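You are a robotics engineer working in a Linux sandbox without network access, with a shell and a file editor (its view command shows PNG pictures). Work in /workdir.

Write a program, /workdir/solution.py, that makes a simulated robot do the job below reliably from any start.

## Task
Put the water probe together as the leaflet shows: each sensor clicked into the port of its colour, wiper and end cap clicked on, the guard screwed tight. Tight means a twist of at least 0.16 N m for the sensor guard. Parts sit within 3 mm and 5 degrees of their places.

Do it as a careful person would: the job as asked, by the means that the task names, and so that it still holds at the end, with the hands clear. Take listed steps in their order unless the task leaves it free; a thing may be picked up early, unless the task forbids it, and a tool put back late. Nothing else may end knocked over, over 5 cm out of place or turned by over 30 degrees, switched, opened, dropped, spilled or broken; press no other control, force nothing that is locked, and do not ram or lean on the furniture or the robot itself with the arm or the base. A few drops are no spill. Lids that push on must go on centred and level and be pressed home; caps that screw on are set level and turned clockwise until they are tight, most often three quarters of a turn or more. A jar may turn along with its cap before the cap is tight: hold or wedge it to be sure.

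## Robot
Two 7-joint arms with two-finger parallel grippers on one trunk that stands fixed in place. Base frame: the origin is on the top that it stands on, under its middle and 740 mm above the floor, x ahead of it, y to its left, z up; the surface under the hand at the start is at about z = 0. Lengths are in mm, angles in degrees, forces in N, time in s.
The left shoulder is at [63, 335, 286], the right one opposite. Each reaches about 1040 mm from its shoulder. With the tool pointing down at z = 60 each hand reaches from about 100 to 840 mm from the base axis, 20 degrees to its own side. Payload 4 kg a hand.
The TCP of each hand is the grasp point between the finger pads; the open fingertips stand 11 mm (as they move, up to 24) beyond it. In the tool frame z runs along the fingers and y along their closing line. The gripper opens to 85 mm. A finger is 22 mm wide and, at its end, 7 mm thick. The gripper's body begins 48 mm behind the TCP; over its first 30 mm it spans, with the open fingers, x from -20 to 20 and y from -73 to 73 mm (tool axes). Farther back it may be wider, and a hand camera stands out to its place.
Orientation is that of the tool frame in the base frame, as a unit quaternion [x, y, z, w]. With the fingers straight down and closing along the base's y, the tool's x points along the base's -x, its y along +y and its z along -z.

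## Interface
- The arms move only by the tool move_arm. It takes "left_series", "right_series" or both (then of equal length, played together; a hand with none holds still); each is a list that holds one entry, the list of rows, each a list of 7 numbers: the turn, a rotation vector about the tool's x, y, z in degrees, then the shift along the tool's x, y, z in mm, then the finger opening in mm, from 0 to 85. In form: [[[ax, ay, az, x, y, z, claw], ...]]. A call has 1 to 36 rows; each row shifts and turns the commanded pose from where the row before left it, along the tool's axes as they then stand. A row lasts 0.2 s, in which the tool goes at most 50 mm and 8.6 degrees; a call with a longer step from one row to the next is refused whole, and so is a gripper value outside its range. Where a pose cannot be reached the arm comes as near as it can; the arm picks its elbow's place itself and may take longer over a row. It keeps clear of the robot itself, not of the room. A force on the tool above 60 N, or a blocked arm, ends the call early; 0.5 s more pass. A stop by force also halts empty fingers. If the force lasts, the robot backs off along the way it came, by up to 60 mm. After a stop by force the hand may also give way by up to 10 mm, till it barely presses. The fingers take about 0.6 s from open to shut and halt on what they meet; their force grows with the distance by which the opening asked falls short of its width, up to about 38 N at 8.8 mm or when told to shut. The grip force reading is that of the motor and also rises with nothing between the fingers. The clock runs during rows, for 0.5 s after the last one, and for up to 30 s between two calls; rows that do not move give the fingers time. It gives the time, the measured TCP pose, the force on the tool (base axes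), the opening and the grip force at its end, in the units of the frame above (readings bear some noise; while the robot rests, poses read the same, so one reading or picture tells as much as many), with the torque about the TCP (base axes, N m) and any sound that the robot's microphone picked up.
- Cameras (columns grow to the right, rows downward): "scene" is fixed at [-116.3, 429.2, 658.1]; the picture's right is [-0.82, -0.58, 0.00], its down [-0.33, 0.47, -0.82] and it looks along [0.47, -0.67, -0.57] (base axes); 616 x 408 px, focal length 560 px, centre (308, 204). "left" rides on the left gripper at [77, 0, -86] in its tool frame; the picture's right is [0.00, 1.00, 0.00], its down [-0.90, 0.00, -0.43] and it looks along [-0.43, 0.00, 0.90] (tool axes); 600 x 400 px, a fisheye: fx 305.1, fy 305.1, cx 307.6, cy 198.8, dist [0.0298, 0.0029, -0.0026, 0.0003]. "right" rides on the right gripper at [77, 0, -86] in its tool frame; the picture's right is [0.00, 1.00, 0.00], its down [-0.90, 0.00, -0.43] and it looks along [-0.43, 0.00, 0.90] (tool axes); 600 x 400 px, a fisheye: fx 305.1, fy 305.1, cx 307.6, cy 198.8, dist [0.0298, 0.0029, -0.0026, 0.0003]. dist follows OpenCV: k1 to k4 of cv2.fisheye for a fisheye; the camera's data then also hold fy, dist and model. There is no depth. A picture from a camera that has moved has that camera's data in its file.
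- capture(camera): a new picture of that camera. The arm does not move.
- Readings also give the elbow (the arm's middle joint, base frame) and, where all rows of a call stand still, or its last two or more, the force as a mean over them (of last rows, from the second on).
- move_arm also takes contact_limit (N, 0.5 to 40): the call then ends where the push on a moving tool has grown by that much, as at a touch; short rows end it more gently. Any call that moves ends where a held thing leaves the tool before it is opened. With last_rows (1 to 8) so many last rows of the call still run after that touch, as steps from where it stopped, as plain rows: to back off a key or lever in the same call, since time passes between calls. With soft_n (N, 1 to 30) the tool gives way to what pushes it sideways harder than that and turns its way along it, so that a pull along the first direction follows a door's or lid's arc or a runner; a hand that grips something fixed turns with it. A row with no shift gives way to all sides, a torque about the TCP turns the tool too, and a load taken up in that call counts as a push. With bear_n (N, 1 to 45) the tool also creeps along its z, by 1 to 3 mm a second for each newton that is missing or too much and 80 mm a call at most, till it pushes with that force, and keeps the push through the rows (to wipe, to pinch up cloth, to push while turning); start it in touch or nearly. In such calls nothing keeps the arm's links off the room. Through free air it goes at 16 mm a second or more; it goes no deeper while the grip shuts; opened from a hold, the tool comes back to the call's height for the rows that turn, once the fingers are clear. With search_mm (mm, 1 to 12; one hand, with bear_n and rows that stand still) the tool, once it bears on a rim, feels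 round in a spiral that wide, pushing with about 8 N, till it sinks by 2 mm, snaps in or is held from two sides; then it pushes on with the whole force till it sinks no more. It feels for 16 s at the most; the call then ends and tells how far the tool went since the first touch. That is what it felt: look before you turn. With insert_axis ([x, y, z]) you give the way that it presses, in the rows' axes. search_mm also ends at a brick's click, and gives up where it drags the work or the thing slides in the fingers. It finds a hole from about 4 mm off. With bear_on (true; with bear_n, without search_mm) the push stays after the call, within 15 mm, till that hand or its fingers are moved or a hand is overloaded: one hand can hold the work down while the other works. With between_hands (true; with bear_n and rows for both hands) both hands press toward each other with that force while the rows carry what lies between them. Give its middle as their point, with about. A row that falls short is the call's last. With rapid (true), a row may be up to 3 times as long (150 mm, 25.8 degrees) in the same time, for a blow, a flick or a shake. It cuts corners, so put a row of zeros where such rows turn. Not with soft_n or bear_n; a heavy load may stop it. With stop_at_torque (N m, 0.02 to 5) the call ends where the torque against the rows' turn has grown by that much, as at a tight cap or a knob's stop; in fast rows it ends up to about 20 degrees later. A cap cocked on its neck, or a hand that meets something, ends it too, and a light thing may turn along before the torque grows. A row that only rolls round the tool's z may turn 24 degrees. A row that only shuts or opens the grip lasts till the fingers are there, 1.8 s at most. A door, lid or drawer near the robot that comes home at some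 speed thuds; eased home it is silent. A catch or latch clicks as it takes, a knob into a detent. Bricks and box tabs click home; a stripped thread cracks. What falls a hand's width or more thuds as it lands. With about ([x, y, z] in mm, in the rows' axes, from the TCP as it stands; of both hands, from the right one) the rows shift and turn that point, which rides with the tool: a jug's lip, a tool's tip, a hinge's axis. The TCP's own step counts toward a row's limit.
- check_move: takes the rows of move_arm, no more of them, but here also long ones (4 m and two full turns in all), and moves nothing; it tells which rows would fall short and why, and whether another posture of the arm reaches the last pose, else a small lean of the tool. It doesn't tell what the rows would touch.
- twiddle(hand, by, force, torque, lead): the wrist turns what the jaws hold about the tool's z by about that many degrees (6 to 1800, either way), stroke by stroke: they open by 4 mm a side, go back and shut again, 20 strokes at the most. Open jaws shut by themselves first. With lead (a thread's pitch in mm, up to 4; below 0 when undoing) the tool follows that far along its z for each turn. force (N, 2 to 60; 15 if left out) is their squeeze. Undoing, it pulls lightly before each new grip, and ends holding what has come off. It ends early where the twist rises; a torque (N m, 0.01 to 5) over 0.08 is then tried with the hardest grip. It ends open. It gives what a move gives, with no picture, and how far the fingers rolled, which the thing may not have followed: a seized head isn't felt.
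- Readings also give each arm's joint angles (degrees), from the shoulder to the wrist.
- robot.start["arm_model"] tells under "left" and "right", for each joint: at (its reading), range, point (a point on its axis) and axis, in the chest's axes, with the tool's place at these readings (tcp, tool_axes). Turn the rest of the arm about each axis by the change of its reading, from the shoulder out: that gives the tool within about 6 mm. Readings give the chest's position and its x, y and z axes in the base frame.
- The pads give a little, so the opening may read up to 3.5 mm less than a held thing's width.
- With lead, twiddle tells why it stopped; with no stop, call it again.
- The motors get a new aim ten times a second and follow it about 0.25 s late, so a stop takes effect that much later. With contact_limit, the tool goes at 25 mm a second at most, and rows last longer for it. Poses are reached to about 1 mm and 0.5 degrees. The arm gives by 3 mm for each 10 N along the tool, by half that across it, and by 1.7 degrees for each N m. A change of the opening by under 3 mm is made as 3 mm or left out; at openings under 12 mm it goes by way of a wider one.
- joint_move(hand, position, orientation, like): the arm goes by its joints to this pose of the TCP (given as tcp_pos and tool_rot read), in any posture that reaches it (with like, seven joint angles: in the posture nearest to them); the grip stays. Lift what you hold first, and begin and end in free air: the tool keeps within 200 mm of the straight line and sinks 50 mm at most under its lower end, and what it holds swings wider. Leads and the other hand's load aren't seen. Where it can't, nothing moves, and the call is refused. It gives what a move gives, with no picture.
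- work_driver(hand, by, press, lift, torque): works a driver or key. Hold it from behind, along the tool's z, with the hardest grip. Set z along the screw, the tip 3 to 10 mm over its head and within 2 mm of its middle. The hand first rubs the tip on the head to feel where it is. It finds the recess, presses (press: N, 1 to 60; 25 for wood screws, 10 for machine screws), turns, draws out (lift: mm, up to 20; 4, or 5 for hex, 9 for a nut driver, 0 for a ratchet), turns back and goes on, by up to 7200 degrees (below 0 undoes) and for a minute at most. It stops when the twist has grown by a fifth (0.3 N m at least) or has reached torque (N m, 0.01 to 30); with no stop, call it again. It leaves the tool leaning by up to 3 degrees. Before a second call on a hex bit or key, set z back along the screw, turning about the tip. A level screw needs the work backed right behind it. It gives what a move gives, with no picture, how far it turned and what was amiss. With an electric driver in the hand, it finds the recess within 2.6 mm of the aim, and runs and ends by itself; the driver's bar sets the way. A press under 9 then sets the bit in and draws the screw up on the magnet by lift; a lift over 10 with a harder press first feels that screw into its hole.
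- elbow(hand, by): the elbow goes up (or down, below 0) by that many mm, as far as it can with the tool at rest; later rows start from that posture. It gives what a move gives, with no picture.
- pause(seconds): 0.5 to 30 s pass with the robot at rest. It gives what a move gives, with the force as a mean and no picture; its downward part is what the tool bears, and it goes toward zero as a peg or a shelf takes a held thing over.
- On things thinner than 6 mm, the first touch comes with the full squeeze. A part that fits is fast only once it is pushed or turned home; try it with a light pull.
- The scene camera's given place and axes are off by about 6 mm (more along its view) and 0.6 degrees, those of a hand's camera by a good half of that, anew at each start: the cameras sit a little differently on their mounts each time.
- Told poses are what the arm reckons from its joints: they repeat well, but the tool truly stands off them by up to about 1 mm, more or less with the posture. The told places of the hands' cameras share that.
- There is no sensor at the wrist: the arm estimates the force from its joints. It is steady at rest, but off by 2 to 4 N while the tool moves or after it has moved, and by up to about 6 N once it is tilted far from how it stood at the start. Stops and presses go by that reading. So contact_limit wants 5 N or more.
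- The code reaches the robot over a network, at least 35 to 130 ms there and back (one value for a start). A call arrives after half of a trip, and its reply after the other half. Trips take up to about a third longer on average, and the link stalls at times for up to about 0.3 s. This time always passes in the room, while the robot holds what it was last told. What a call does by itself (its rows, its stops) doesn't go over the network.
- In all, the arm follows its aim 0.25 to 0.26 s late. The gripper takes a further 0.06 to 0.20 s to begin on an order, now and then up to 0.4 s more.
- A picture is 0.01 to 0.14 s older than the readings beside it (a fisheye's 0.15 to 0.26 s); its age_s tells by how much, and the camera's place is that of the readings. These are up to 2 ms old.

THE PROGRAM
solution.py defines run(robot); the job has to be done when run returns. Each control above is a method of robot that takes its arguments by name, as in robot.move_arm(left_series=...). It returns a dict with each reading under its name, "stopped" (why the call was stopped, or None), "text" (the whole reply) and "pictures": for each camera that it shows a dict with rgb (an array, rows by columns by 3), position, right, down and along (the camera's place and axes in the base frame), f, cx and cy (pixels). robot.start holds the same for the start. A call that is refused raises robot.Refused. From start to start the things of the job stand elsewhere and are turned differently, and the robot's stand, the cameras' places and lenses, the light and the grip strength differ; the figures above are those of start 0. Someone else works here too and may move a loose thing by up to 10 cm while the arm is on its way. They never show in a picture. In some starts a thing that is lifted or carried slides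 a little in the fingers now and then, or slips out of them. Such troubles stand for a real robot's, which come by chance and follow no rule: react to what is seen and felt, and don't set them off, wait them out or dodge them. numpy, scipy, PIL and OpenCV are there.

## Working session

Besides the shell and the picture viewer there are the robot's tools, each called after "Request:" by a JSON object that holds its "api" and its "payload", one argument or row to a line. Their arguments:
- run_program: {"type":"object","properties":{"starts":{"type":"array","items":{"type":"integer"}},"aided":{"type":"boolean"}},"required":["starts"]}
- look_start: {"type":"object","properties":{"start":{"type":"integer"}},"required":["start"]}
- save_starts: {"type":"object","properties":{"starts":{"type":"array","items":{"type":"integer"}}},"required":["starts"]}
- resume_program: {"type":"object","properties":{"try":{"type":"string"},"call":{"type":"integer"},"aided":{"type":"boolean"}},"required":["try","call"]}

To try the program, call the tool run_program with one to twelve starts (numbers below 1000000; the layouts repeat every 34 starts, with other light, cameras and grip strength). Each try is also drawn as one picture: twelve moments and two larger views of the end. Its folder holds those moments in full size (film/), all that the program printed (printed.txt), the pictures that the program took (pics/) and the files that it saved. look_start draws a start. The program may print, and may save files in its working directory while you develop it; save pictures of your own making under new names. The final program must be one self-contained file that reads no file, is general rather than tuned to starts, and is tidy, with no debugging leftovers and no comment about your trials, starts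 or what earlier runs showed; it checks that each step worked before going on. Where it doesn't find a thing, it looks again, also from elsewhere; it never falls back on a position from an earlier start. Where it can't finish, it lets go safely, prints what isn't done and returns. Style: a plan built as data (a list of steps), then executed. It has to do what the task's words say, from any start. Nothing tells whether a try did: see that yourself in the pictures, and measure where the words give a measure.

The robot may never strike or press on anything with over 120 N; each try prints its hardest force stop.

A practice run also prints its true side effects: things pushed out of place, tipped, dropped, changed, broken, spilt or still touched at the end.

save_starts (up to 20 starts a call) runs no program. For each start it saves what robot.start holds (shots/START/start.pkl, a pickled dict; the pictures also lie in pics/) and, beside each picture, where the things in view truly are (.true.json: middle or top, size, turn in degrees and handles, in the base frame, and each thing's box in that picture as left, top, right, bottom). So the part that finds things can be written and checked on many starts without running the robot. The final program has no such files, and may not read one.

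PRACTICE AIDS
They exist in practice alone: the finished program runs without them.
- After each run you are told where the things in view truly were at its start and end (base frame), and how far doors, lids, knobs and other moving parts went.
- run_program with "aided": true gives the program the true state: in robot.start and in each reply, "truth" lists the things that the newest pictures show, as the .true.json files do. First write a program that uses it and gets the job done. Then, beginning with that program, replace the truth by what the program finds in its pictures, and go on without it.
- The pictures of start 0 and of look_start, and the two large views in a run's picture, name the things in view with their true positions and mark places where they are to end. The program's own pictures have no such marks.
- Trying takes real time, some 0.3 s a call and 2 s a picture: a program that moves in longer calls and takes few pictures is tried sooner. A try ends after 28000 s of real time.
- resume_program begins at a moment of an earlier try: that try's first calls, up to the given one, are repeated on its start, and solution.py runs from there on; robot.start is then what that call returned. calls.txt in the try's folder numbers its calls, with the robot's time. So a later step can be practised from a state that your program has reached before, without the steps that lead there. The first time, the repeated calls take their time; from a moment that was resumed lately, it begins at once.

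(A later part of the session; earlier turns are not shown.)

Request:
{"api": "run_program", "payload": {
  "starts": [18,20,21,22,23,26,28,30,31,33,36,44],
  "aided": true
}}

```text
start 18: the program ran to its end; ended at 1099 s after 541 calls; force stops 0; side effects: none; picture: runs/034_start18/film.png
truly, at the start (base frame, mm): blue sensor middle [212.0, 380.0, 40.0], turned -90.0 degrees; red sensor middle [212.0, 290.0, 43.0], turned -90.0 degrees; yellow sensor middle [212.0, 335.0, 44.0], turned -90.0 degrees; green sensor middle [212.0, 425.0, 44.0], turned -90.0 degrees; wiper middle [296.0, 410.0, 16.0], turned 83.0 degrees; sensor guard middle [307.0, 309.0, 37.0], turned -162.0 degrees; end cap middle [368.0, 93.0, 17.0], turned 172.0 degrees; water probe leaflet middle [494.0, 230.0, 143.0], turned -90.0 degrees; probe body middle [272.0, 230.0, 46.0], turned -90.0 degrees; grey work board middle [287.0, 230.0, 11.0], turned -90.0 degrees
truly, at the end (base frame, mm): blue sensor middle [284.0, 242.0, 101.0], turned -27.0 degrees; red sensor middle [278.0, 218.0, 104.0], turned -102.0 degrees; yellow sensor middle [259.0, 248.0, 105.0], turned 1.0 degrees; green sensor middle [254.0, 223.0, 105.0], turned -118.0 degrees; wiper middle [269.0, 233.0, 113.0], turned -119.0 degrees; sensor guard middle [269.0, 233.0, 118.0], turned 31.0 degrees; end cap middle [269.0, 233.0, 168.0], turned -171.0 degrees
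Done: find the probe and its parts.
Done: click in the red sensor.
Done: click in the blue sensor.
Done: click in the green sensor.
Setback, trying to click in the yellow sensor: the part is not in the fingers.
Done: click in the yellow sensor.
Setback, trying to click in the wiper: something is in the way to the wiper.
Setback, trying to click in the wiper: something is in the way to the wiper.
Done: click in the wiper.
Done: screw the guard tight.
Done: click on the end cap.
Done: take the hands clear.
The probe is put together.

start 20: the program ran to its end; ended at 818 s after 382 calls; force stops 0; side effects: none; picture: runs/034_start20/film.png
truly, at the start (base frame, mm): blue sensor middle [212.0, 380.0, 40.0], turned -90.0 degrees; red sensor middle [212.0, 290.0, 43.0], turned -90.0 degrees; yellow sensor middle [212.0, 335.0, 44.0], turned -90.0 degrees; green sensor middle [212.0, 425.0, 44.0], turned -90.0 degrees; wiper middle [258.0, 514.0, 8.0], turned -112.0 degrees; sensor guard middle [308.0, 332.0, 37.0], turned 151.0 degrees; end cap middle [330.0, 86.0, 17.0], turned 77.0 degrees; water probe leaflet middle [492.0, 235.0, 143.0], turned -93.0 degrees; probe body middle [272.0, 230.0, 46.0], turned -90.0 degrees; grey work board middle [287.0, 230.0, 11.0], turned -90.0 degrees
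truly, at the end (base frame, mm): blue sensor middle [285.0, 242.0, 101.0], turned -19.0 degrees; red sensor middle [283.0, 217.0, 104.0], turned -95.0 degrees; yellow sensor middle [260.0, 244.0, 105.0], turned -3.0 degrees; green sensor middle [258.0, 219.0, 105.0], turned -109.0 degrees; wiper middle [271.0, 231.0, 113.0], turned -169.0 degrees; sensor guard middle [271.0, 231.0, 118.0], turned 106.0 degrees; end cap middle [271.0, 231.0, 168.0], turned 85.0 degrees
Done: find the probe and its parts.
Done: click in the red sensor.
Done: click in the blue sensor.
Done: click in the green sensor.
Done: click in the yellow sensor.
Done: click in the wiper.
Done: screw the guard tight.
Done: click on the end cap.
Done: take the hands clear.
The probe is put together.

start 21: the program ran to its end; ended at 857 s after 419 calls; force stops 0; side effects: none; picture: runs/034_start21/film.png
truly, at the start (base frame, mm): blue sensor middle [212.0, 380.0, 40.0], turned -90.0 degrees; red sensor middle [212.0, 290.0, 43.0], turned -90.0 degrees; yellow sensor middle [212.0, 335.0, 44.0], turned -90.0 degrees; green sensor middle [212.0, 425.0, 44.0], turned -90.0 degrees; wiper middle [273.0, 466.0, 12.0], turned 74.0 degrees; sensor guard middle [294.0, 120.0, 37.0], turned -149.0 degrees; end cap middle [354.0, 265.0, 17.0], turned 39.0 degrees; water probe leaflet middle [494.0, 243.0, 143.0], turned -92.0 degrees; probe body middle [272.0, 230.0, 46.0], turned -90.0 degrees; grey work board middle [287.0, 230.0, 11.0], turned -90.0 degrees
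truly, at the end (base frame, mm): blue sensor middle [285.0, 243.0, 101.0], turned -16.0 degrees; red sensor middle [284.0, 218.0, 104.0], turned -91.0 degrees; yellow sensor middle [260.0, 243.0, 105.0], turned -5.0 degrees; green sensor middle [259.0, 218.0, 105.0], turned -107.0 degrees; wiper middle [272.0, 231.0, 113.0], turned 86.0 degrees; sensor guard middle [272.0, 231.0, 118.0], turned 43.0 degrees; end cap middle [272.0, 231.0, 168.0], turned 7.0 degrees
Done: find the probe and its parts.
Done: click in the red sensor.
Done: click in the blue sensor.
Done: click in the green sensor.
Done: click in the yellow sensor.
Done: click in the wiper.
Done: screw the guard tight.
Done: click on the end cap.
Done: take the hands clear.
The probe is put together.

start 22: the program ran to its end; ended at 782 s after 382 calls; force stops 0; side effects: none; picture: runs/034_start22/film.png
truly, at the start (base frame, mm): blue sensor middle [212.0, 380.0, 40.0], turned -90.0 degrees; red sensor middle [212.0, 290.0, 43.0], turned -90.0 degrees; yellow sensor middle [212.0, 335.0, 44.0], turned -90.0 degrees; green sensor middle [212.0, 425.0, 44.0], turned -90.0 degrees; wiper middle [302.0, 435.0, 16.0], turned 6.0 degrees; sensor guard middle [302.0, 318.0, 37.0], turned 177.0 degrees; end cap middle [346.0, 66.0, 17.0], turned -36.0 degrees; water probe leaflet middle [483.0, 262.0, 143.0], turned -88.0 degrees; probe body middle [272.0, 230.0, 46.0], turned -90.0 degrees; grey work board middle [287.0, 230.0, 11.0], turned -90.0 degrees
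truly, at the end (base frame, mm): blue sensor middle [284.0, 242.0, 101.0], turned -8.0 degrees; red sensor middle [283.0, 217.0, 104.0], turned -107.0 degrees; yellow sensor middle [259.0, 243.0, 105.0], turned -2.0 degrees; green sensor middle [258.0, 218.0, 105.0], turned -108.0 degrees; wiper middle [271.0, 230.0, 113.0], turned 84.0 degrees; sensor guard middle [271.0, 230.0, 118.0], turned 63.0 degrees; end cap middle [271.0, 230.0, 168.0], turned -71.0 degrees
Done: find the probe and its parts.
Done: click in the red sensor.
Done: click in the blue sensor.
Done: click in the green sensor.
Done: click in the yellow sensor.
Done: click in the wiper.
Done: screw the guard tight.
Done: click on the end cap.
Done: take the hands clear.
The probe is put together.

start 23: the program ran to its end; ended at 980 s after 467 calls; force stops 0; side effects: none; picture: runs/034_start23/film.png
truly, at the start (base frame, mm): blue sensor middle [212.0, 380.0, 40.0], turned -90.0 degrees; red sensor middle [212.0, 290.0, 43.0], turned -90.0 degrees; yellow sensor middle [212.0, 335.0, 44.0], turned -90.0 degrees; green sensor middle [212.0, 425.0, 44.0], turned -90.0 degrees; wiper middle [314.0, 441.0, 16.0], turned 137.0 degrees; sensor guard middle [260.0, 115.0, 37.0], turned 142.0 degrees; end cap middle [349.0, 69.0, 17.0], turned -169.0 degrees; water probe leaflet middle [502.0, 222.0, 143.0], turned -89.0 degrees; probe body middle [272.0, 230.0, 46.0], turned -90.0 degrees; grey work board middle [287.0, 230.0, 11.0], turned -90.0 degrees
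truly, at the end (base frame, mm): blue sensor middle [285.0, 243.0, 101.0], turned -13.0 degrees; red sensor middle [285.0, 218.0, 104.0], turned -90.0 degrees; yellow sensor middle [260.0, 243.0, 105.0], turned 1.0 degrees; green sensor middle [260.0, 218.0, 105.0], turned -105.0 degrees; wiper middle [272.0, 230.0, 113.0], turned 87.0 degrees; sensor guard middle [272.0, 230.0, 118.0], turned 67.0 degrees; end cap middle [272.0, 230.0, 168.0], turned 146.0 degrees
Done: find the probe and its parts.
Done: click in the red sensor.
Done: click in the blue sensor.
Done: click in the green sensor.
Done: click in the yellow sensor.
Done: click in the wiper.
Done: screw the guard tight.
Done: click on the end cap.
Done: take the hands clear.
The probe is put together.

start 26: the program ran to its end; ended at 846 s after 398 calls; force stops 0; side effects: none; picture: runs/034_start26/film.png
truly, at the start (base frame, mm): blue sensor middle [212.0, 380.0, 40.0], turned -90.0 degrees; red sensor middle [212.0, 290.0, 43.0], turned -90.0 degrees; yellow sensor middle [212.0, 335.0, 44.0], turned -90.0 degrees; green sensor middle [212.0, 425.0, 44.0], turned -90.0 degrees; wiper middle [311.0, 388.0, 16.0], turned -52.0 degrees; sensor guard middle [257.0, 118.0, 37.0], turned 110.0 degrees; end cap middle [352.0, 100.0, 17.0], turned -51.0 degrees; water probe leaflet middle [494.0, 185.0, 143.0], turned -89.0 degrees; probe body middle [272.0, 230.0, 46.0], turned -90.0 degrees; grey work board middle [287.0, 230.0, 11.0], turned -90.0 degrees
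truly, at the end (base frame, mm): blue sensor middle [284.0, 243.0, 101.0], turned -14.0 degrees; red sensor middle [285.0, 218.0, 104.0], turned -89.0 degrees; yellow sensor middle [259.0, 243.0, 105.0], turned 0.0 degrees; green sensor middle [260.0, 218.0, 105.0], turned -104.0 degrees; wiper middle [272.0, 230.0, 113.0], turned 84.0 degrees; sensor guard middle [272.0, 230.0, 118.0], turned -100.0 degrees; end cap middle [272.0, 230.0, 168.0], turned -22.0 degrees
Done: find the probe and its parts.
Done: click in the red sensor.
Done: click in the blue sensor.
Done: click in the green sensor.
Done: click in the yellow sensor.
Done: click in the wiper.
Done: screw the guard tight.
Done: click on the end cap.
Done: take the hands clear.
The probe is put together.

start 28: the program ran to its end; ended at 868 s after 417 calls; force stops 0; side effects: none; picture: runs/034_start28/film.png
truly, at the start (base frame, mm): blue sensor middle [212.0, 380.0, 40.0], turned -90.0 degrees; red sensor middle [212.0, 290.0, 43.0], turned -90.0 degrees; yellow sensor middle [212.0, 335.0, 44.0], turned -90.0 degrees; green sensor middle [212.0, 425.0, 44.0], turned -90.0 degrees; wiper middle [263.0, 354.0, 16.0], turned -91.0 degrees; sensor guard middle [210.0, 84.0, 37.0], turned -170.0 degrees; end cap middle [343.0, 115.0, 17.0], turned -155.0 degrees; water probe leaflet middle [492.0, 230.0, 143.0], turned -93.0 degrees; probe body middle [272.0, 230.0, 46.0], turned -90.0 degrees; grey work board middle [287.0, 230.0, 11.0], turned -90.0 degrees
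truly, at the end (base frame, mm): blue sensor middle [286.0, 242.0, 101.0], turned -22.0 degrees; red sensor middle [283.0, 217.0, 104.0], turned -94.0 degrees; yellow sensor middle [261.0, 244.0, 105.0], turned -5.0 degrees; green sensor middle [258.0, 220.0, 105.0], turned -111.0 degrees; wiper middle [272.0, 231.0, 113.0], turned 81.0 degrees; sensor guard middle [272.0, 231.0, 118.0], turned -74.0 degrees; end cap middle [272.0, 231.0, 168.0], turned -133.0 degrees
Done: find the probe and its parts.
Done: click in the red sensor.
Done: click in the blue sensor.
Done: click in the green sensor.
Done: click in the yellow sensor.
Done: click in the wiper.
Done: screw the guard tight.
Done: click on the end cap.
Done: take the hands clear.
The probe is put together.

start 30: the program ran to its end; ended at 827 s after 385 calls; force stops 0; side effects: none; picture: runs/034_start30/film.png
truly, at the start (base frame, mm): blue sensor middle [212.0, -20.0, 40.0], turned -90.0 degrees; red sensor middle [212.0, -110.0, 43.0], turned -90.0 degrees; yellow sensor middle [212.0, -65.0, 44.0], turned -90.0 degrees; green sensor middle [212.0, 25.0, 44.0], turned -90.0 degrees; wiper middle [359.0, 71.0, 12.0], turned 108.0 degrees; sensor guard middle [360.0, -401.0, 37.0], turned -90.0 degrees; end cap middle [325.0, -269.0, 17.0], turned -21.0 degrees; water probe leaflet middle [490.0, -116.0, 143.0], turned -86.0 degrees; probe body middle [272.0, -170.0, 46.0], turned -90.0 degrees; grey work board middle [287.0, -170.0, 11.0], turned -90.0 degrees
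truly, at the end (base frame, mm): blue sensor middle [282.0, -159.0, 101.0], turned -92.0 degrees; red sensor middle [281.0, -184.0, 104.0], turned -77.0 degrees; yellow sensor middle [257.0, -158.0, 105.0], turned -108.0 degrees; green sensor middle [256.0, -183.0, 105.0], turned -108.0 degrees; wiper middle [269.0, -171.0, 113.0], turned 83.0 degrees; sensor guard middle [269.0, -171.0, 118.0], turned -138.0 degrees; end cap middle [269.0, -171.0, 168.0], turned -26.0 degrees
Done: find the probe and its parts.
Done: click in the red sensor.
Done: click in the blue sensor.
Done: click in the green sensor.
Done: click in the yellow sensor.
Done: click in the wiper.
Done: screw the guard tight.
Done: click on the end cap.
Done: take the hands clear.
The probe is put together.

start 31: the program ran to its end; ended at 951 s after 468 calls; force stops 0; side effects: none; picture: runs/034_start31/film.png
truly, at the start (base frame, mm): blue sensor middle [212.0, 180.0, 40.0], turned -90.0 degrees; red sensor middle [212.0, 90.0, 43.0], turned -90.0 degrees; yellow sensor middle [212.0, 135.0, 44.0], turned -90.0 degrees; green sensor middle [212.0, 225.0, 44.0], turned -90.0 degrees; wiper middle [302.0, 268.0, 12.0], turned 118.0 degrees; sensor guard middle [206.0, -152.0, 37.0], turned 180.0 degrees; end cap middle [354.0, -173.0, 17.0], turned -23.0 degrees; water probe leaflet middle [489.0, -35.0, 143.0], turned -92.0 degrees; probe body middle [272.0, 30.0, 46.0], turned -90.0 degrees; grey work board middle [287.0, 30.0, 11.0], turned -90.0 degrees
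truly, at the end (base frame, mm): red sensor middle [285.0, 18.0, 104.0], turned -104.0 degrees; yellow sensor middle [260.0, 43.0, 105.0], turned 149.0 degrees; green sensor middle [260.0, 18.0, 105.0], turned 180.0 degrees; wiper middle [272.0, 30.0, 113.0], turned -62.0 degrees; sensor guard middle [272.0, 30.0, 118.0], turned 67.0 degrees; end cap middle [272.0, 30.0, 168.0], turned -40.0 degrees
Done: find the probe and its parts.
Done: click in the red sensor.
Done: click in the blue sensor.
Done: click in the green sensor.
Done: click in the yellow sensor.
Done: click in the wiper.
Setback, trying to screw the guard tight: the left arm has no room to turn the guard.
Done: screw the guard tight.
Done: click on the end cap.
Done: take the hands clear.
The probe is put together.

start 33: the program ran to its end; ended at 861 s after 411 calls; force stops 0; side effects: none; picture: runs/034_start33/film.png
truly, at the start (base frame, mm): blue sensor middle [212.0, 280.0, 40.0], turned -90.0 degrees; red sensor middle [212.0, 190.0, 43.0], turned -90.0 degrees; yellow sensor middle [212.0, 235.0, 44.0], turned -90.0 degrees; green sensor middle [212.0, 325.0, 44.0], turned -90.0 degrees; wiper middle [295.0, 290.0, 16.0], turned 69.0 degrees; sensor guard middle [181.0, 48.0, 36.0], turned -180.0 degrees; end cap middle [360.0, 73.0, 17.0], turned -148.0 degrees; water probe leaflet middle [491.0, 106.0, 143.0], turned -91.0 degrees; probe body middle [272.0, 130.0, 46.0], turned -90.0 degrees; grey work board middle [287.0, 130.0, 11.0], turned -90.0 degrees
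truly, at the end (base frame, mm): red sensor middle [284.0, 117.0, 104.0], turned -105.0 degrees; yellow sensor middle [259.0, 142.0, 105.0], turned -60.0 degrees; green sensor middle [259.0, 117.0, 105.0], turned 106.0 degrees; wiper middle [272.0, 130.0, 113.0], turned 40.0 degrees; sensor guard middle [272.0, 130.0, 118.0], turned -113.0 degrees; end cap middle [272.0, 130.0, 168.0], turned -135.0 degrees
Done: find the probe and its parts.
Done: click in the red sensor.
Done: click in the blue sensor.
Done: click in the green sensor.
Done: click in the yellow sensor.
Done: click in the wiper.
Done: screw the guard tight.
Done: click on the end cap.
Done: take the hands clear.
The probe is put together.

start 36: the program ran to its end; ended at 1023 s after 369 calls; force stops 0; side effects: none; picture: runs/034_start36/film.png
truly, at the start (base frame, mm): blue sensor middle [162.0, 330.0, 40.0], turned -90.0 degrees; red sensor middle [162.0, 240.0, 43.0], turned -90.0 degrees; yellow sensor middle [162.0, 285.0, 44.0], turned -90.0 degrees; green sensor middle [162.0, 375.0, 44.0], turned -90.0 degrees; wiper middle [235.0, 317.0, 16.0], turned 109.0 degrees; sensor guard middle [175.0, 60.0, 37.0], turned -178.0 degrees; end cap middle [273.0, 40.0, 17.0], turned 63.0 degrees; water probe leaflet middle [440.0, 271.0, 143.0], turned -94.0 degrees; probe body middle [222.0, 180.0, 46.0], turned -90.0 degrees; grey work board middle [237.0, 180.0, 11.0], turned -90.0 degrees
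truly, at the end (base frame, mm): blue sensor middle [235.0, 192.0, 101.0], turned -31.0 degrees; red sensor middle [235.0, 167.0, 104.0], turned -90.0 degrees; yellow sensor middle [162.0, 285.0, 44.0], turned -90.0 degrees; green sensor middle [210.0, 167.0, 105.0], turned 104.0 degrees; wiper middle [236.0, 539.0, 8.0], turned -70.0 degrees; sensor guard middle [175.0, 60.0, 37.0], turned -178.0 degrees; end cap middle [273.0, 40.0, 17.0], turned 63.0 degrees; probe body middle [222.0, 180.0, 46.0], turned -90.0 degrees; grey work board middle [237.0, 180.0, 11.0], turned -90.0 degrees; water probe leaflet middle [440.0, 271.0, 143.0], turned -94.0 degrees
Done: find the probe and its parts.
Done: click in the red sensor.
Done: click in the blue sensor.
Done: click in the green sensor.
Setback, trying to click in the yellow sensor: there is no way to grip the yellow sensor.
Setback, trying to click in the yellow sensor: there is no way to grip the yellow sensor.
Setback, trying to click in the yellow sensor: there is no way to grip the yellow sensor.
Setback, trying to click in the yellow sensor: there is no way to grip the yellow sensor.
Setback, trying to click in the yellow sensor: there is no way to grip the yellow sensor.
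Setback, trying to click in the yellow sensor: there is no way to grip the yellow sensor.
Not done: click in the yellow sensor; click in the wiper; screw the guard tight; click on the end cap; take the hands clear.

start 44: the program ran to its end; ended at 841 s after 398 calls; force stops 0; side effects: none; picture: runs/034_start44/film.png
truly, at the start (base frame, mm): blue sensor middle [212.0, -20.0, 40.0], turned -90.0 degrees; red sensor middle [212.0, -110.0, 43.0], turned -90.0 degrees; yellow sensor middle [212.0, -65.0, 44.0], turned -90.0 degrees; green sensor middle [212.0, 25.0, 44.0], turned -90.0 degrees; wiper middle [307.0, 75.0, 12.0], turned -13.0 degrees; sensor guard middle [260.0, -425.0, 35.0], turned -90.0 degrees; end cap middle [324.0, -258.0, 17.0], turned -81.0 degrees; water probe leaflet middle [498.0, -165.0, 143.0], turned -92.0 degrees; probe body middle [272.0, -170.0, 46.0], turned -90.0 degrees; grey work board middle [287.0, -170.0, 11.0], turned -90.0 degrees
truly, at the end (base frame, mm): blue sensor middle [286.0, -157.0, 101.0], turned -93.0 degrees; red sensor middle [285.0, -182.0, 104.0], turned -77.0 degrees; yellow sensor middle [261.0, -156.0, 105.0], turned -108.0 degrees; green sensor middle [260.0, -181.0, 105.0], turned -108.0 degrees; wiper middle [273.0, -169.0, 113.0], turned -120.0 degrees; sensor guard middle [273.0, -169.0, 118.0], turned 0.0 degrees; end cap middle [273.0, -169.0, 168.0], turned -85.0 degrees
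Done: find the probe and its parts.
Done: click in the red sensor.
Done: click in the blue sensor.
Done: click in the green sensor.
Done: click in the yellow sensor.
Done: click in the wiper.
Done: screw the guard tight.
Done: click on the end cap.
Done: take the hands clear.
The probe is put together.
```

```bash
cd /workdir; grep -E ">> grip|moving aside" runs/034_start36/log.txt | cut -c1-110 | head -24; grep -E ">> grip|moving aside" runs/032_start2/log.txt | cut -c1-110 | head -8;  grep -B7 "SETBACK" runs/034_start18/log.txt | grep -v "view " | cut -c1-170; grep ">> grip" runs/034_start18/log.txt | cut -c1-100 | sed -n 7,18p;  grep -B9 "SETBACK" runs/034_start31/log.txt | grep -v "view " | sed -E "s/\{'by[^}]*\}//"| cut -c1-150
```

```text
>> grip cost 46.03 [cpu 68]
>> grip right 50 25.8 lean 12.0 -0.21 [-0.  0. 14.] [cpu 68]
>> grip cost 75.92 [cpu 77]
>> grip left 50 25.8 lean 36.0 -0.59 [ 0.  0. 18.] [cpu 77]
>> grip cost 84.62 [cpu 87]
>> grip left 50 25.8 lean 36.0 -0.59 [-4. -0. 14.] [cpu 87]
>> grip cost inf [cpu 133]
>> grip cost 113.75 [cpu 144]
>> grip cost 75.62 [cpu 147]
>> grip cost 130.34 [cpu 157]
>> moving aside wiper [236.  499.2   3.8] [0.  1.  0.1] [cpu 157]
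>> grip left 77 35.6 lean 100.0 -0.98 [ 4.   0.  19.8] [cpu 157]
>> grip cost inf [cpu 195]
>> grip cost inf [cpu 256]
>> grip cost inf [cpu 317]
>> grip cost inf [cpu 377]
>> grip cost inf [cpu 435]
>> grip cost inf [cpu 497]
>> grip cost 29.71 [cpu 55]
>> grip right 50 25.8 lean 24.0 -0.41 [ 7. -0. 14.] [cpu 55]
>> grip cost 72.19 [cpu 63]
>> grip left 50 25.8 lean 36.0 -0.59 [-0.  0. 18.] [cpu 63]
>> grip cost 71.43 [cpu 70]
>> grip left 50 25.8 lean 36.0 -0.59 [-4.  0. 14.] [cpu 70]
>> grip cost 102.99 [cpu 80]
>> grip right 50 25.8 lean 12.0 -0.21 [-7.  0. 18.] [cpu 80]
>> fit68 rest yellow sensor s=0.60 c[210.7 334.4  43.5] tilt 0.1 head -130.6 foot moved [-0.8 -0.1  0. ] err [-1.3 -0.6 -0.5] T0/-90 v[44]
  #191 374s r move_ {'contact_limit': 6} p[214.5 335.8 100.4] z[-0.0, 0.0, -1.0] F[-0.5  0.5  2.4] w25.2 g0.1 q[ 79  63   6  39  -6  78 -45]   
>> fit69 rest yellow sensor s=0.58 c[211.5 334.2  43.5] tilt 0.0 head -73.9 foot moved [ 0.8 -0.2 -0. ] err [-0.5 -0.8 -0.5] T0/-90 v[45]
  #193 375s r move_ {'contact_limit': 6} p[214.9 336.6  78. ] z[-0.0, 0.0, -1.0] F[-0.1 -0.3  2.3] w25.5 g0.0 q[ 79  64   6  40  -6  75 -45]   
  #194 376s r move_  p[214.9 336.6  78. ] z[-0.0, 0.0, -1.0] F[-0.1 -0.3  2.4] w12.5 g37.5 q[ 79  64   6  40  -6  75 -45]   
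  #195 378s r move_  p[215.2 337.  123.9] z[0.0, 0.0, -1.0] F[-1.   0.8  1.7] w0.0 g27.6 q[ 78  62   6  37  -5  81 -45]  stopped in row 4 (right hand): the held thing lef
>> SETBACK the part is not in the fingers [cpu 106]
--
>> fit110 rest wiper s=0.52 c[295.  408.2  15.8] tilt 84.4 head -160.2 foot moved [ 0.3 -1.2  0. ] err [-1.  -1.8 -0.2] T84/83 v[63]
  #282 553s l move_ {'contact_limit': 6} p[263.4 405.9  60.4] z[-0.18, -0.28, -0.94] F[ 0.1 -0.3 -0.4] w35.2 g0.1 q[-58  35 -34 131  15  37  -7]   
>> fit111 rest wiper s=0.47 c[295.  409.5  15.7] tilt 84.3 head -160.2 foot moved [ 0.1  1.3 -0.1] err [-1.  -0.5 -0.3] T84/83 v[64]
  #284 554s l move_ {'contact_limit': 6} p[261.8 404.4  50.5] z[-0.18, -0.28, -0.94] F[ 0.5 -0.1  0.5] w35.2 g0.1 q[-57  36 -33 132  16  34  -8]  stopped in row 5 (left h
  #285 556s l move_ {'contact_limit': 6} p[261.9 404.5  50.5] z[-0.18, -0.28, -0.94] F[ 0.4  0.8 -0.6] w35.5 g0.4 q[-56  36 -33 132  16  34  -8]  stopped in row 2 (left h
>> SETBACK something is in the way to the wiper [cpu 146]
--
>> fit139 rest wiper s=0.52 c[296.  410.1  15.6] tilt 84.4 head -159.9 foot moved [ 1.5  1.1 -0.2] err [ 0.   0.1 -0.4] T84/83 v[73]
  #318 632s l move_ {'contact_limit': 6} p[265.  407.2  60.7] z[-0.18, -0.28, -0.94] F[ 1.6  0.4 -0.4] w36.0 g0.1 q[ -73   47  -60  130 -141  -46  -36]   
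>> fit140 rest wiper s=0.48 c[295.4 410.   15.8] tilt 84.4 head -159.9 foot moved [-0.6 -0.   0.1] err [-0.6  0.  -0.2] T84/83 v[74]
  #320 634s l move_ {'contact_limit': 6} p[263.  404.8  51.1] z[-0.18, -0.28, -0.94] F[0.8 0.2 1.1] w35.5 g0.2 q[ -72   48  -58  131 -139  -44  -37]  stopped in row 4 (le
  #321 635s l move_ {'contact_limit': 6} p[262.8 405.1  51. ] z[-0.18, -0.28, -0.94] F[0.4 0.2 0.4] w36.0 g0.0 q[ -72   48  -58  131 -139  -44  -37]  stopped in row 2 (le
>> SETBACK something is in the way to the wiper [cpu 168]
>> grip cost 82.79 [cpu 105]
>> grip right 50 25.8 lean 0.0 0.0 [-4.  0. 18.] [cpu 105]
>> grip cost 86.32 [cpu 134]
>> grip right 50 25.8 lean 0.0 0.0 [-4.  0. 18.] [cpu 134]
>> grip cost 160.89 [cpu 144]
>> grip left 77 35.6 lean 100.0 -0.98 [ 7.  -0.  19.8] [cpu 144]
>> grip cost 188.63 [cpu 167]
>> grip left 77 35.6 lean 100.0 0.98 [-7.  -0.  19.8] [cpu 167]
>> grip cost 231.32 [cpu 191]
>> grip left 77 35.6 lean 100.0 -0.98 [ 7.  -0.  19.8] [cpu 191]
>> grip cost 47.0 [cpu 201]
>> grip left 85 82 lean 40.0 -0.64 [-0.  -0.  13.2] [cpu 201]
  #352 672s l joint  p[271.1  29.6 215.8] z[0.0, 0.0, -1.0] F[1.3 0.2 0.5] w85.1 g0.1 q[ -82  -24 -116  107  -24   64  -29] dq 4  
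>> fit127 rest guard s=0.63 c[270.4  30.3 123.7] tilt 0.5 head -136.7 foot moved [-0.7 -0.2 -0. ] err [-1.6  0.3 -0.3] T0/67 v[80]
  #354 675s l move_ {'contact_limit': 6} p[269.9  29.5 170.6] z[0.0, 0.0, -1.0] F[0.  0.1 2.5] w85.1 g0.1 q[ -84  -29 -119  112  -30   57  -24]   
  #355 677s l move_  p[269.9  29.7 170.8] z[0.0, 0.0, -1.0] F[-0.2  0.8  2.1] w57.8 g30.3 q[ -84  -28 -119  112  -30   57  -24]   
>> guard stands at 5.69 [cpu 143]
  #356 679s l move_ {'bear_n': 6, 'stop_at_torque': 0.3} p[270.7  30.3 170.7] z[0.0, 0.01, -1.0] F[1.2 3.2 6.7] w57.8 g30.9 q[ -89  -26 -127  112  -24
  #357 680s l move_  p[270.6  30.6 170.6] z[0.0, 0.0, -1.0] F[-0.1 -0.1  0.8] w74.9 g0.1 q[ -89  -26 -127  112  -24   55    7]   
  #358 682s l move_  p[269.6  29.2 169. ] z[0.0, -0.0, -1.0] F[-1.   0.7  0.3] w74.9 g0.1 q[-75 -48 -91 112 -50  75 -38]   
>> SETBACK the left arm has no room to turn the guard [cpu 143]
```

```bash
cd /workdir; wc -l src/*; cat dev/build.sh; cat src/00_head.py src/10_geometry.py src/15_parts.py
```

```text
   13 src/00_head.py
   78 src/10_geometry.py
   93 src/15_parts.py
  104 src/20_kinematics.py
   75 src/30_solids.py
  294 src/40_arm.py
  133 src/50_view.py
  112 src/53_fit.py
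  142 src/55_find.py
  154 src/70_grasp.py
  252 src/75_bench.py
  427 src/80_steps.py
   41 src/90_run.py
 1918 total
#!/bin/bash
cd /workdir; cat src/00_head.py dev/trace.py src/[1-9]*.py > solution.py; python -m pyflakes solution.py 2>/dev/null; python -c "import ast;ast.parse(open('solution.py').read())"
"""Put the water probe together: four sensors, the wiper, the guard and the end cap."""

from contextlib import suppress
from dataclasses import dataclass, field, replace
from itertools import permutations

import cv2
import numpy as np
from scipy import ndimage
from scipy.optimize import least_squares
from scipy.sparse.csgraph import csgraph_from_dense, dijkstra
from scipy.spatial.transform import Rotation

# ---------------------------------------------------------------- geometry

EX, EY, EZ = np.eye(3)
DOWN = np.diag([-1.0, 1.0, -1.0])


def unit(v):
    v = np.asarray(v, float)
    return v / np.linalg.norm(v, axis=-1, keepdims=True)


def wrap(degrees):
    return (degrees + 180.0) % 360.0 - 180.0


def angle_between(a, b):
    return float(np.degrees(np.arccos(np.clip(unit(a) @ unit(b), -1, 1))))


def turn(axis, degrees):
    """Rotation matrices about one axis, for one angle or an array of angles."""
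    x, y, z = unit(axis)
    k = np.array([[0, -z, y], [z, 0, -x], [-y, x, 0]])
    a = np.radians(degrees)[..., None, None]
    return np.eye(3) + np.sin(a) * k + (1 - np.cos(a)) * (k @ k)


def frame(rot=np.eye(3), pos=(0, 0, 0)):
    t = np.eye(4)
    t[:3, :3], t[:3, 3] = rot, pos
    return t


def shifted(t, shift):
    return frame(t[:3, :3], t[:3, 3] + shift)


def nudge(six):
    """The frame of a shift (mm) and a rotation vector (degrees)."""
    return frame(Rotation.from_rotvec(six[3:], degrees=True).as_matrix(), six[:3])


def carry(t, points):
    return np.asarray(points, float) @ t[:3, :3].T + t[:3, 3]


def axis_frame(foot, axis):
    """A frame at foot with z along axis and y level."""
    z = unit(axis)
    y = unit(np.cross(EZ, z)) if abs(z[2]) < 0.9 else unit(np.cross(z, EX))
    return frame(np.array([np.cross(y, z), y, z]).T, foot)


def between(a, b, share):
    """The frame part of the way from a to b."""
    spin = Rotation.from_matrix(a[:3, :3].T @ b[:3, :3]).as_rotvec()
    return frame(a[:3, :3] @ Rotation.from_rotvec(spin * share).as_matrix(),
                 a[:3, 3] + share * (b[:3, 3] - a[:3, 3]))


def inverse(t):
    return frame(t[:3, :3].T, -t[:3, :3].T @ t[:3, 3])


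def upright(place):
    return place[2, 2] > 0.9


def swing(a, b):
    """The least rotation that takes direction a to direction b."""
    return Rotation.align_vectors([b], [a])[0].as_matrix()


def cone(tilt, headings):
    """Directions that lean by tilt from straight down."""
    return turn(EZ, np.array(headings, float)) @ turn(EY, -tilt) @ -EZ


# ---------------------------------------------------------------- the kit

PLUG = 12.0     # the length of a plug


@dataclass(frozen=True)
class Part:
    """A turned part. Heights run along its axis from the foot, the end that goes on first."""

    name: str
    profile: tuple      # (from height, to height, radius, colour) for each section
    seat: float         # the height of its foot over the probe's top when it is home
    holds: tuple = field(compare=False)     # the heights at which the fingers may take it, the best first
    port: str = "centre"

    @property
    def length(self):
        return self.profile[-1][1]

    @property
    def hold(self):
        return self.holds[0]

    @property
    def width(self):
        return 2 * next(radius for _, high, radius, _ in self.profile if high > self.hold)

    @property
    def plug(self):
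        """How deep it sinks into a socket."""
        return PLUG * (self.profile[0][3] == "gold")

    def solids(self, place, bars=True):
        solids = Solids()
        for low, high, radius, colour in self.profile:
            if bars or colour != "bars":
                solids.add_rod(*carry(place, [low * EZ, high * EZ]), radius, colour)
        return solids

    def balls(self, place):
        """Balls that fill the part."""
        balls = []
        for low, high, radius, _ in self.profile:
            size = min(radius, (high - low) / 2, 8)
            ring = turn(EZ, np.arange(0, 360, 30.0)) @ EX * (radius - size) if radius > size + 1 else np.zeros((1, 3))
            for z in np.linspace(low + size, high - size, int((high - low) / size / 1.5) + 1):
                balls += [(*point, size) for point in carry(place, ring + z * EZ)]
        return np.array(balls)

    def resting(self, place, ground):
        """The frame near place at which the part rests on the ground."""
        def heights(points):
            eye = place[:3, 3] + 1e5 * EZ
            return eye[2] - ground.hit(eye, unit(points - eye))[0]

        middle = carry(place, self.length / 2 * EZ)
        if upright(place):
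            return frame(pos=(*middle[:2], heights(middle[None])[0] - self.plug))
        belly = np.vstack([radius * turn(EZ, np.arange(-32, 33, 8.0)) @ EX + (z - self.length / 2) * EZ
                           for low, high, radius, _ in self.profile for z in np.linspace(low, high, 12)])
        pitches = np.arange(-14, 14.1, 0.5)
        rots = axis_frame(middle, place[:3, 2])[:3, :3] @ turn(EY, pitches)
        points = belly @ rots.transpose(0, 2, 1) + middle
        lifts = (heights(points) - points[..., 2]).max(axis=1)
        best = np.argmin(lifts + 0.12 * np.abs(pitches))
        return frame(rots[best], middle + lifts[best] * EZ - self.length / 2 * rots[best][:, 2])


def sensor(colour, *head):
    profile = ((0, PLUG, 3.4, "gold"), (PLUG, 22, 5.9, "steel"), (22, 60, 5.9, colour), *head)
    return Part(f"{colour} sensor", profile, seat=-PLUG, holds=(50, 36, 22), port=colour)


RED = sensor("red", (60, 66, 5.3, "black"))
BLUE = sensor("blue")
GREEN = sensor("green", (60, 68, 3.1, "steel"))
YELLOW = sensor("yellow", (60, 65.5, 5.3, "black"), (65.5, 67, 4.2, "steel"))
SENSORS = (RED, BLUE, GREEN, YELLOW)
WIPER = Part("wiper", ((0, PLUG, 3.4, "gold"), (PLUG, 20, 4.8, "steel"), (20, 70.5, 3.2, "steel"),
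                       (70.5, 75, 10.6, "black"), (75, 84, 10.8, "white")), seat=-PLUG, holds=(77, 56, 36))
GUARD = Part("guard", ((0, 20, 29, "black"), (20, 74, 28, "bars"), (74, 96, 29, "black")), seat=-13, holds=(85, 10))
CAP = Part("end cap", ((0, 7, 25.5, "orange"), (7, 18, 29, "orange")), seat=76, holds=(13.5,))
PARTS = (*SENSORS, WIPER, GUARD, CAP)

BOARD_HALF = (100.0, 240.0)
BOARD_TOP = 8.0
PROBE_TOP = 83.2
PORT_RADIUS = 17.9
THREAD_START = 6.0      # how far the guard stands above its seat before it is turned
NECK = 13.0             # the same where it stands on the rim of the probe's neck
PITCH = 2.0
```

```bash
cd /workdir; cat src/70_grasp.py
```

```text
# ---------------------------------------------------------------- choosing a grip

STANDOFF = 55.0


def grip_frame(part, lean, inset, offset):
    """The tool in the part's frame. It leans by lean from the part's axis, and the part's hold
    lies inset from the fingertips and offset from the middle of the pads."""
    rot = turn(EY, lean) @ DOWN
    return frame(rot, part.hold * EZ - rot @ (offset, 0, fingertip(part.width) - inset))


def grip_cost(part, grip):
    """How poor a grip is, by the length and depth of the line on which the pads meet the part."""
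    heights = np.hstack([np.arange(low + 0.25, high, 0.5) for low, high, radius, _ in part.profile
                         if abs(radius - part.width / 2) < 0.5])
    x, _, z = carry(inverse(grip), heights[:, None] * EZ).T
    inside = np.minimum(PAD_WIDTH / 2 - np.abs(x), fingertip(part.width) - z)
    inside = inside[(inside > 0) & (z > fingertip(part.width) - 36)]
    if len(inside) < 12 or inside.max() < 3.4:
        return np.inf
    return max(18 - len(inside) / 2, 0) * 1.5 + max(7 - inside.max(), 0) * 3


def rolled(place, degrees):
    return place @ frame(turn(EZ, degrees))


def way_in(tool):
    """Tool frames from the standoff to the grip."""
    return [shifted(tool, -distance * tool[:3, 2]) for distance in (STANDOFF, 30, 15, 6, 0)]


def hover_height(part):
    """How high over its place a part is clear of all that is on the probe."""
    return {GUARD: 95, CAP: 28}.get(part, 80)


def way_down(part, tool):
    """Tool frames from above a part's place to where the fingers let it go."""
    return [shifted(tool, share * hover_height(part) * EZ) for share in (1, 0.6, 0.3, 0.1, 0)]


def tightness(room, ways, balls, least):
    """For each way of the tool, a cost for passing things closely; infinite under the least gap of the fingertips."""
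    ways, costs, tips = np.array(ways), np.zeros(len(ways)), balls[:, 3] < 6
    for group, frames, needed, wanted, weight in ((balls[tips], slice(-1, None), least, 0, 0),
                                                  (balls[~tips], slice(None), 5, 25, 1),
                                                  (balls[tips], slice(None), least, 5, 3)):
        live = np.isfinite(costs)
        if live.any():
            gaps = room.gap_at(ways[live, frames].reshape(-1, 4, 4), group).reshape(live.sum(), -1).min(axis=1)
            costs[live] += np.where(gaps >= needed, weight * np.maximum(wanted - gaps, 0), np.inf)
    return costs


def cheapest(arm, room, ways, costs, near=None):
    """The cost, posture and index of the best of these ways for one arm."""
    best = (np.inf, None, None)
    for i in np.argsort(costs):
        if costs[i] >= best[0]:
            break
        cost, posture = arm.best_posture([ways[i][0], ways[i][-1]], room, near)
        if cost + costs[i] < best[0]:
            best = (cost + costs[i], posture, i)
    return best


def cheapest_arm(arms, room, ways, costs):
    """The arm, the posture and the index of the best of these ways."""
    (cost, posture, index), arm = min(((cheapest(arm, room, ways, costs), arm) for arm in arms), key=lambda pair: pair[0][0])
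    if cost == np.inf:
        raise Setback("no hand can get there")
    return arm, posture, index


def pick_ways(part, place, grip, opening, room):
    rolls = np.arange(0, 360, 10.0) if upright(place) else np.add.outer((0, 180), (-36, -24, -12, 0, 12, 24, 36)).ravel()
    ways = [way_in(rolled(place, roll) @ grip) for roll in rolls]
    costs = tightness(room, ways, hand_balls(opening), 0.8)
    if not upright(place):
        costs += np.abs((rolls + 90) % 180 - 90) / 2
    return ways, np.where([way[0][2, 2] < -0.2 for way in ways], costs, np.inf)


def place_ways(part, goal, grip, room, gap):
    ways = [way_down(part, rolled(goal, roll) @ grip) for roll in np.arange(0, 360, 15.0)]
    return ways, tightness(room, ways, hand_balls(part.width + 5), gap)


def repeat_costs(ways, tried):
    """For each way, a cost if it ends in much the same grip as one that was tried before."""
    tools, costs = np.array(ways)[:, -1], np.zeros(len(ways))
    for tool in tried:
        same = np.abs(tools - tool)
        costs += 80 * ((same[:, :3, :3].max(axis=(1, 2)) < 0.25) & (same[:, :3, 3].max(axis=1) < 12))
    return costs


def lean_cost(place, lean):
    """A grip is better the less it leans, and with the camera on the side of the part's foot."""
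    if upright(place):
        return abs(lean) / 2 + (lean > 0) * lean / 2
    return abs(abs(lean) - 45) / 3 + (lean > 0) * 25


@dataclass
class Grip:
    cost: float = np.inf
    part: Part = None       # with the chosen hold as its first
    opening: float = None
    arm: Arm = None
    way: list = None


def choose_grip(bench, part, place, goal):
    """The best grip that also sets the part at goal, or None. Other holds and less open fingers are a second choice."""
    best = Grip()
    for penalty, slack in ((0, 14 if part.width < 30 else 24), (25, 8)):
        for index, hold in enumerate(part.holds):
            taken = replace(part, holds=(hold,))
            if best.cost > 110:
                best = better_grip(bench, best, Grip(penalty + 25 * bool(index), taken, taken.width + slack), place, goal)
    note("grip cost", best.cost)  # DEV
    return best if best.arm else None


def better_grip(bench, best, draft, place, goal):
    """The best of all grips with the hold and the opening of a draft, if it is better than best."""
    part, room, gap = draft.part, bench.room(draft.part), 2.0 if upright(goal) else 0.5
    leans = (0, 12, 24, 36, 48) if upright(place) else (30, 40, 50, 60, 70, 80, 90, 100)
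    for lean in sorted({side * lean for lean in leans for side in (1, -1)}, key=lambda lean: lean_cost(place, lean)):
        grips = [grip_frame(part, lean, inset, offset) for inset in (4, 6, 10, 15) for offset in (0, -4, 4, -7, 7)]
        options = []
        for grip in sorted(grips, key=lambda grip: grip_cost(part, grip)):
            cost = draft.cost + lean_cost(place, lean) + grip_cost(part, grip)
            if cost >= min([best.cost - 15] + [option[0] for option in options]):
                break
            ways, costs = pick_ways(part, place, grip, draft.opening, room)
            picks = ways, costs + repeat_costs(ways, bench.tried)
            if np.isfinite(picks[1]).any():
                places = place_ways(part, goal, grip, room, gap)
                typical = sum(np.sort(costs)[len(costs) // 12] for costs in (picks[1], places[1]))
                options.append((cost + min(typical, picks[1].min() + places[1].min() + 20), cost, picks, places))
        for _, cost, picks, places in sorted(options, key=lambda option: option[0])[:2]:
            for arm in bench.arms:
                pick_cost, posture, index = cheapest(arm, room, *picks)
                if cost + pick_cost < best.cost:
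                    total = cost + pick_cost + cheapest(arm, room, *places, near=posture)[0]
                    if total < best.cost:
                        best = replace(draft, cost=total, arm=arm, way=picks[0][index])
    return best
```

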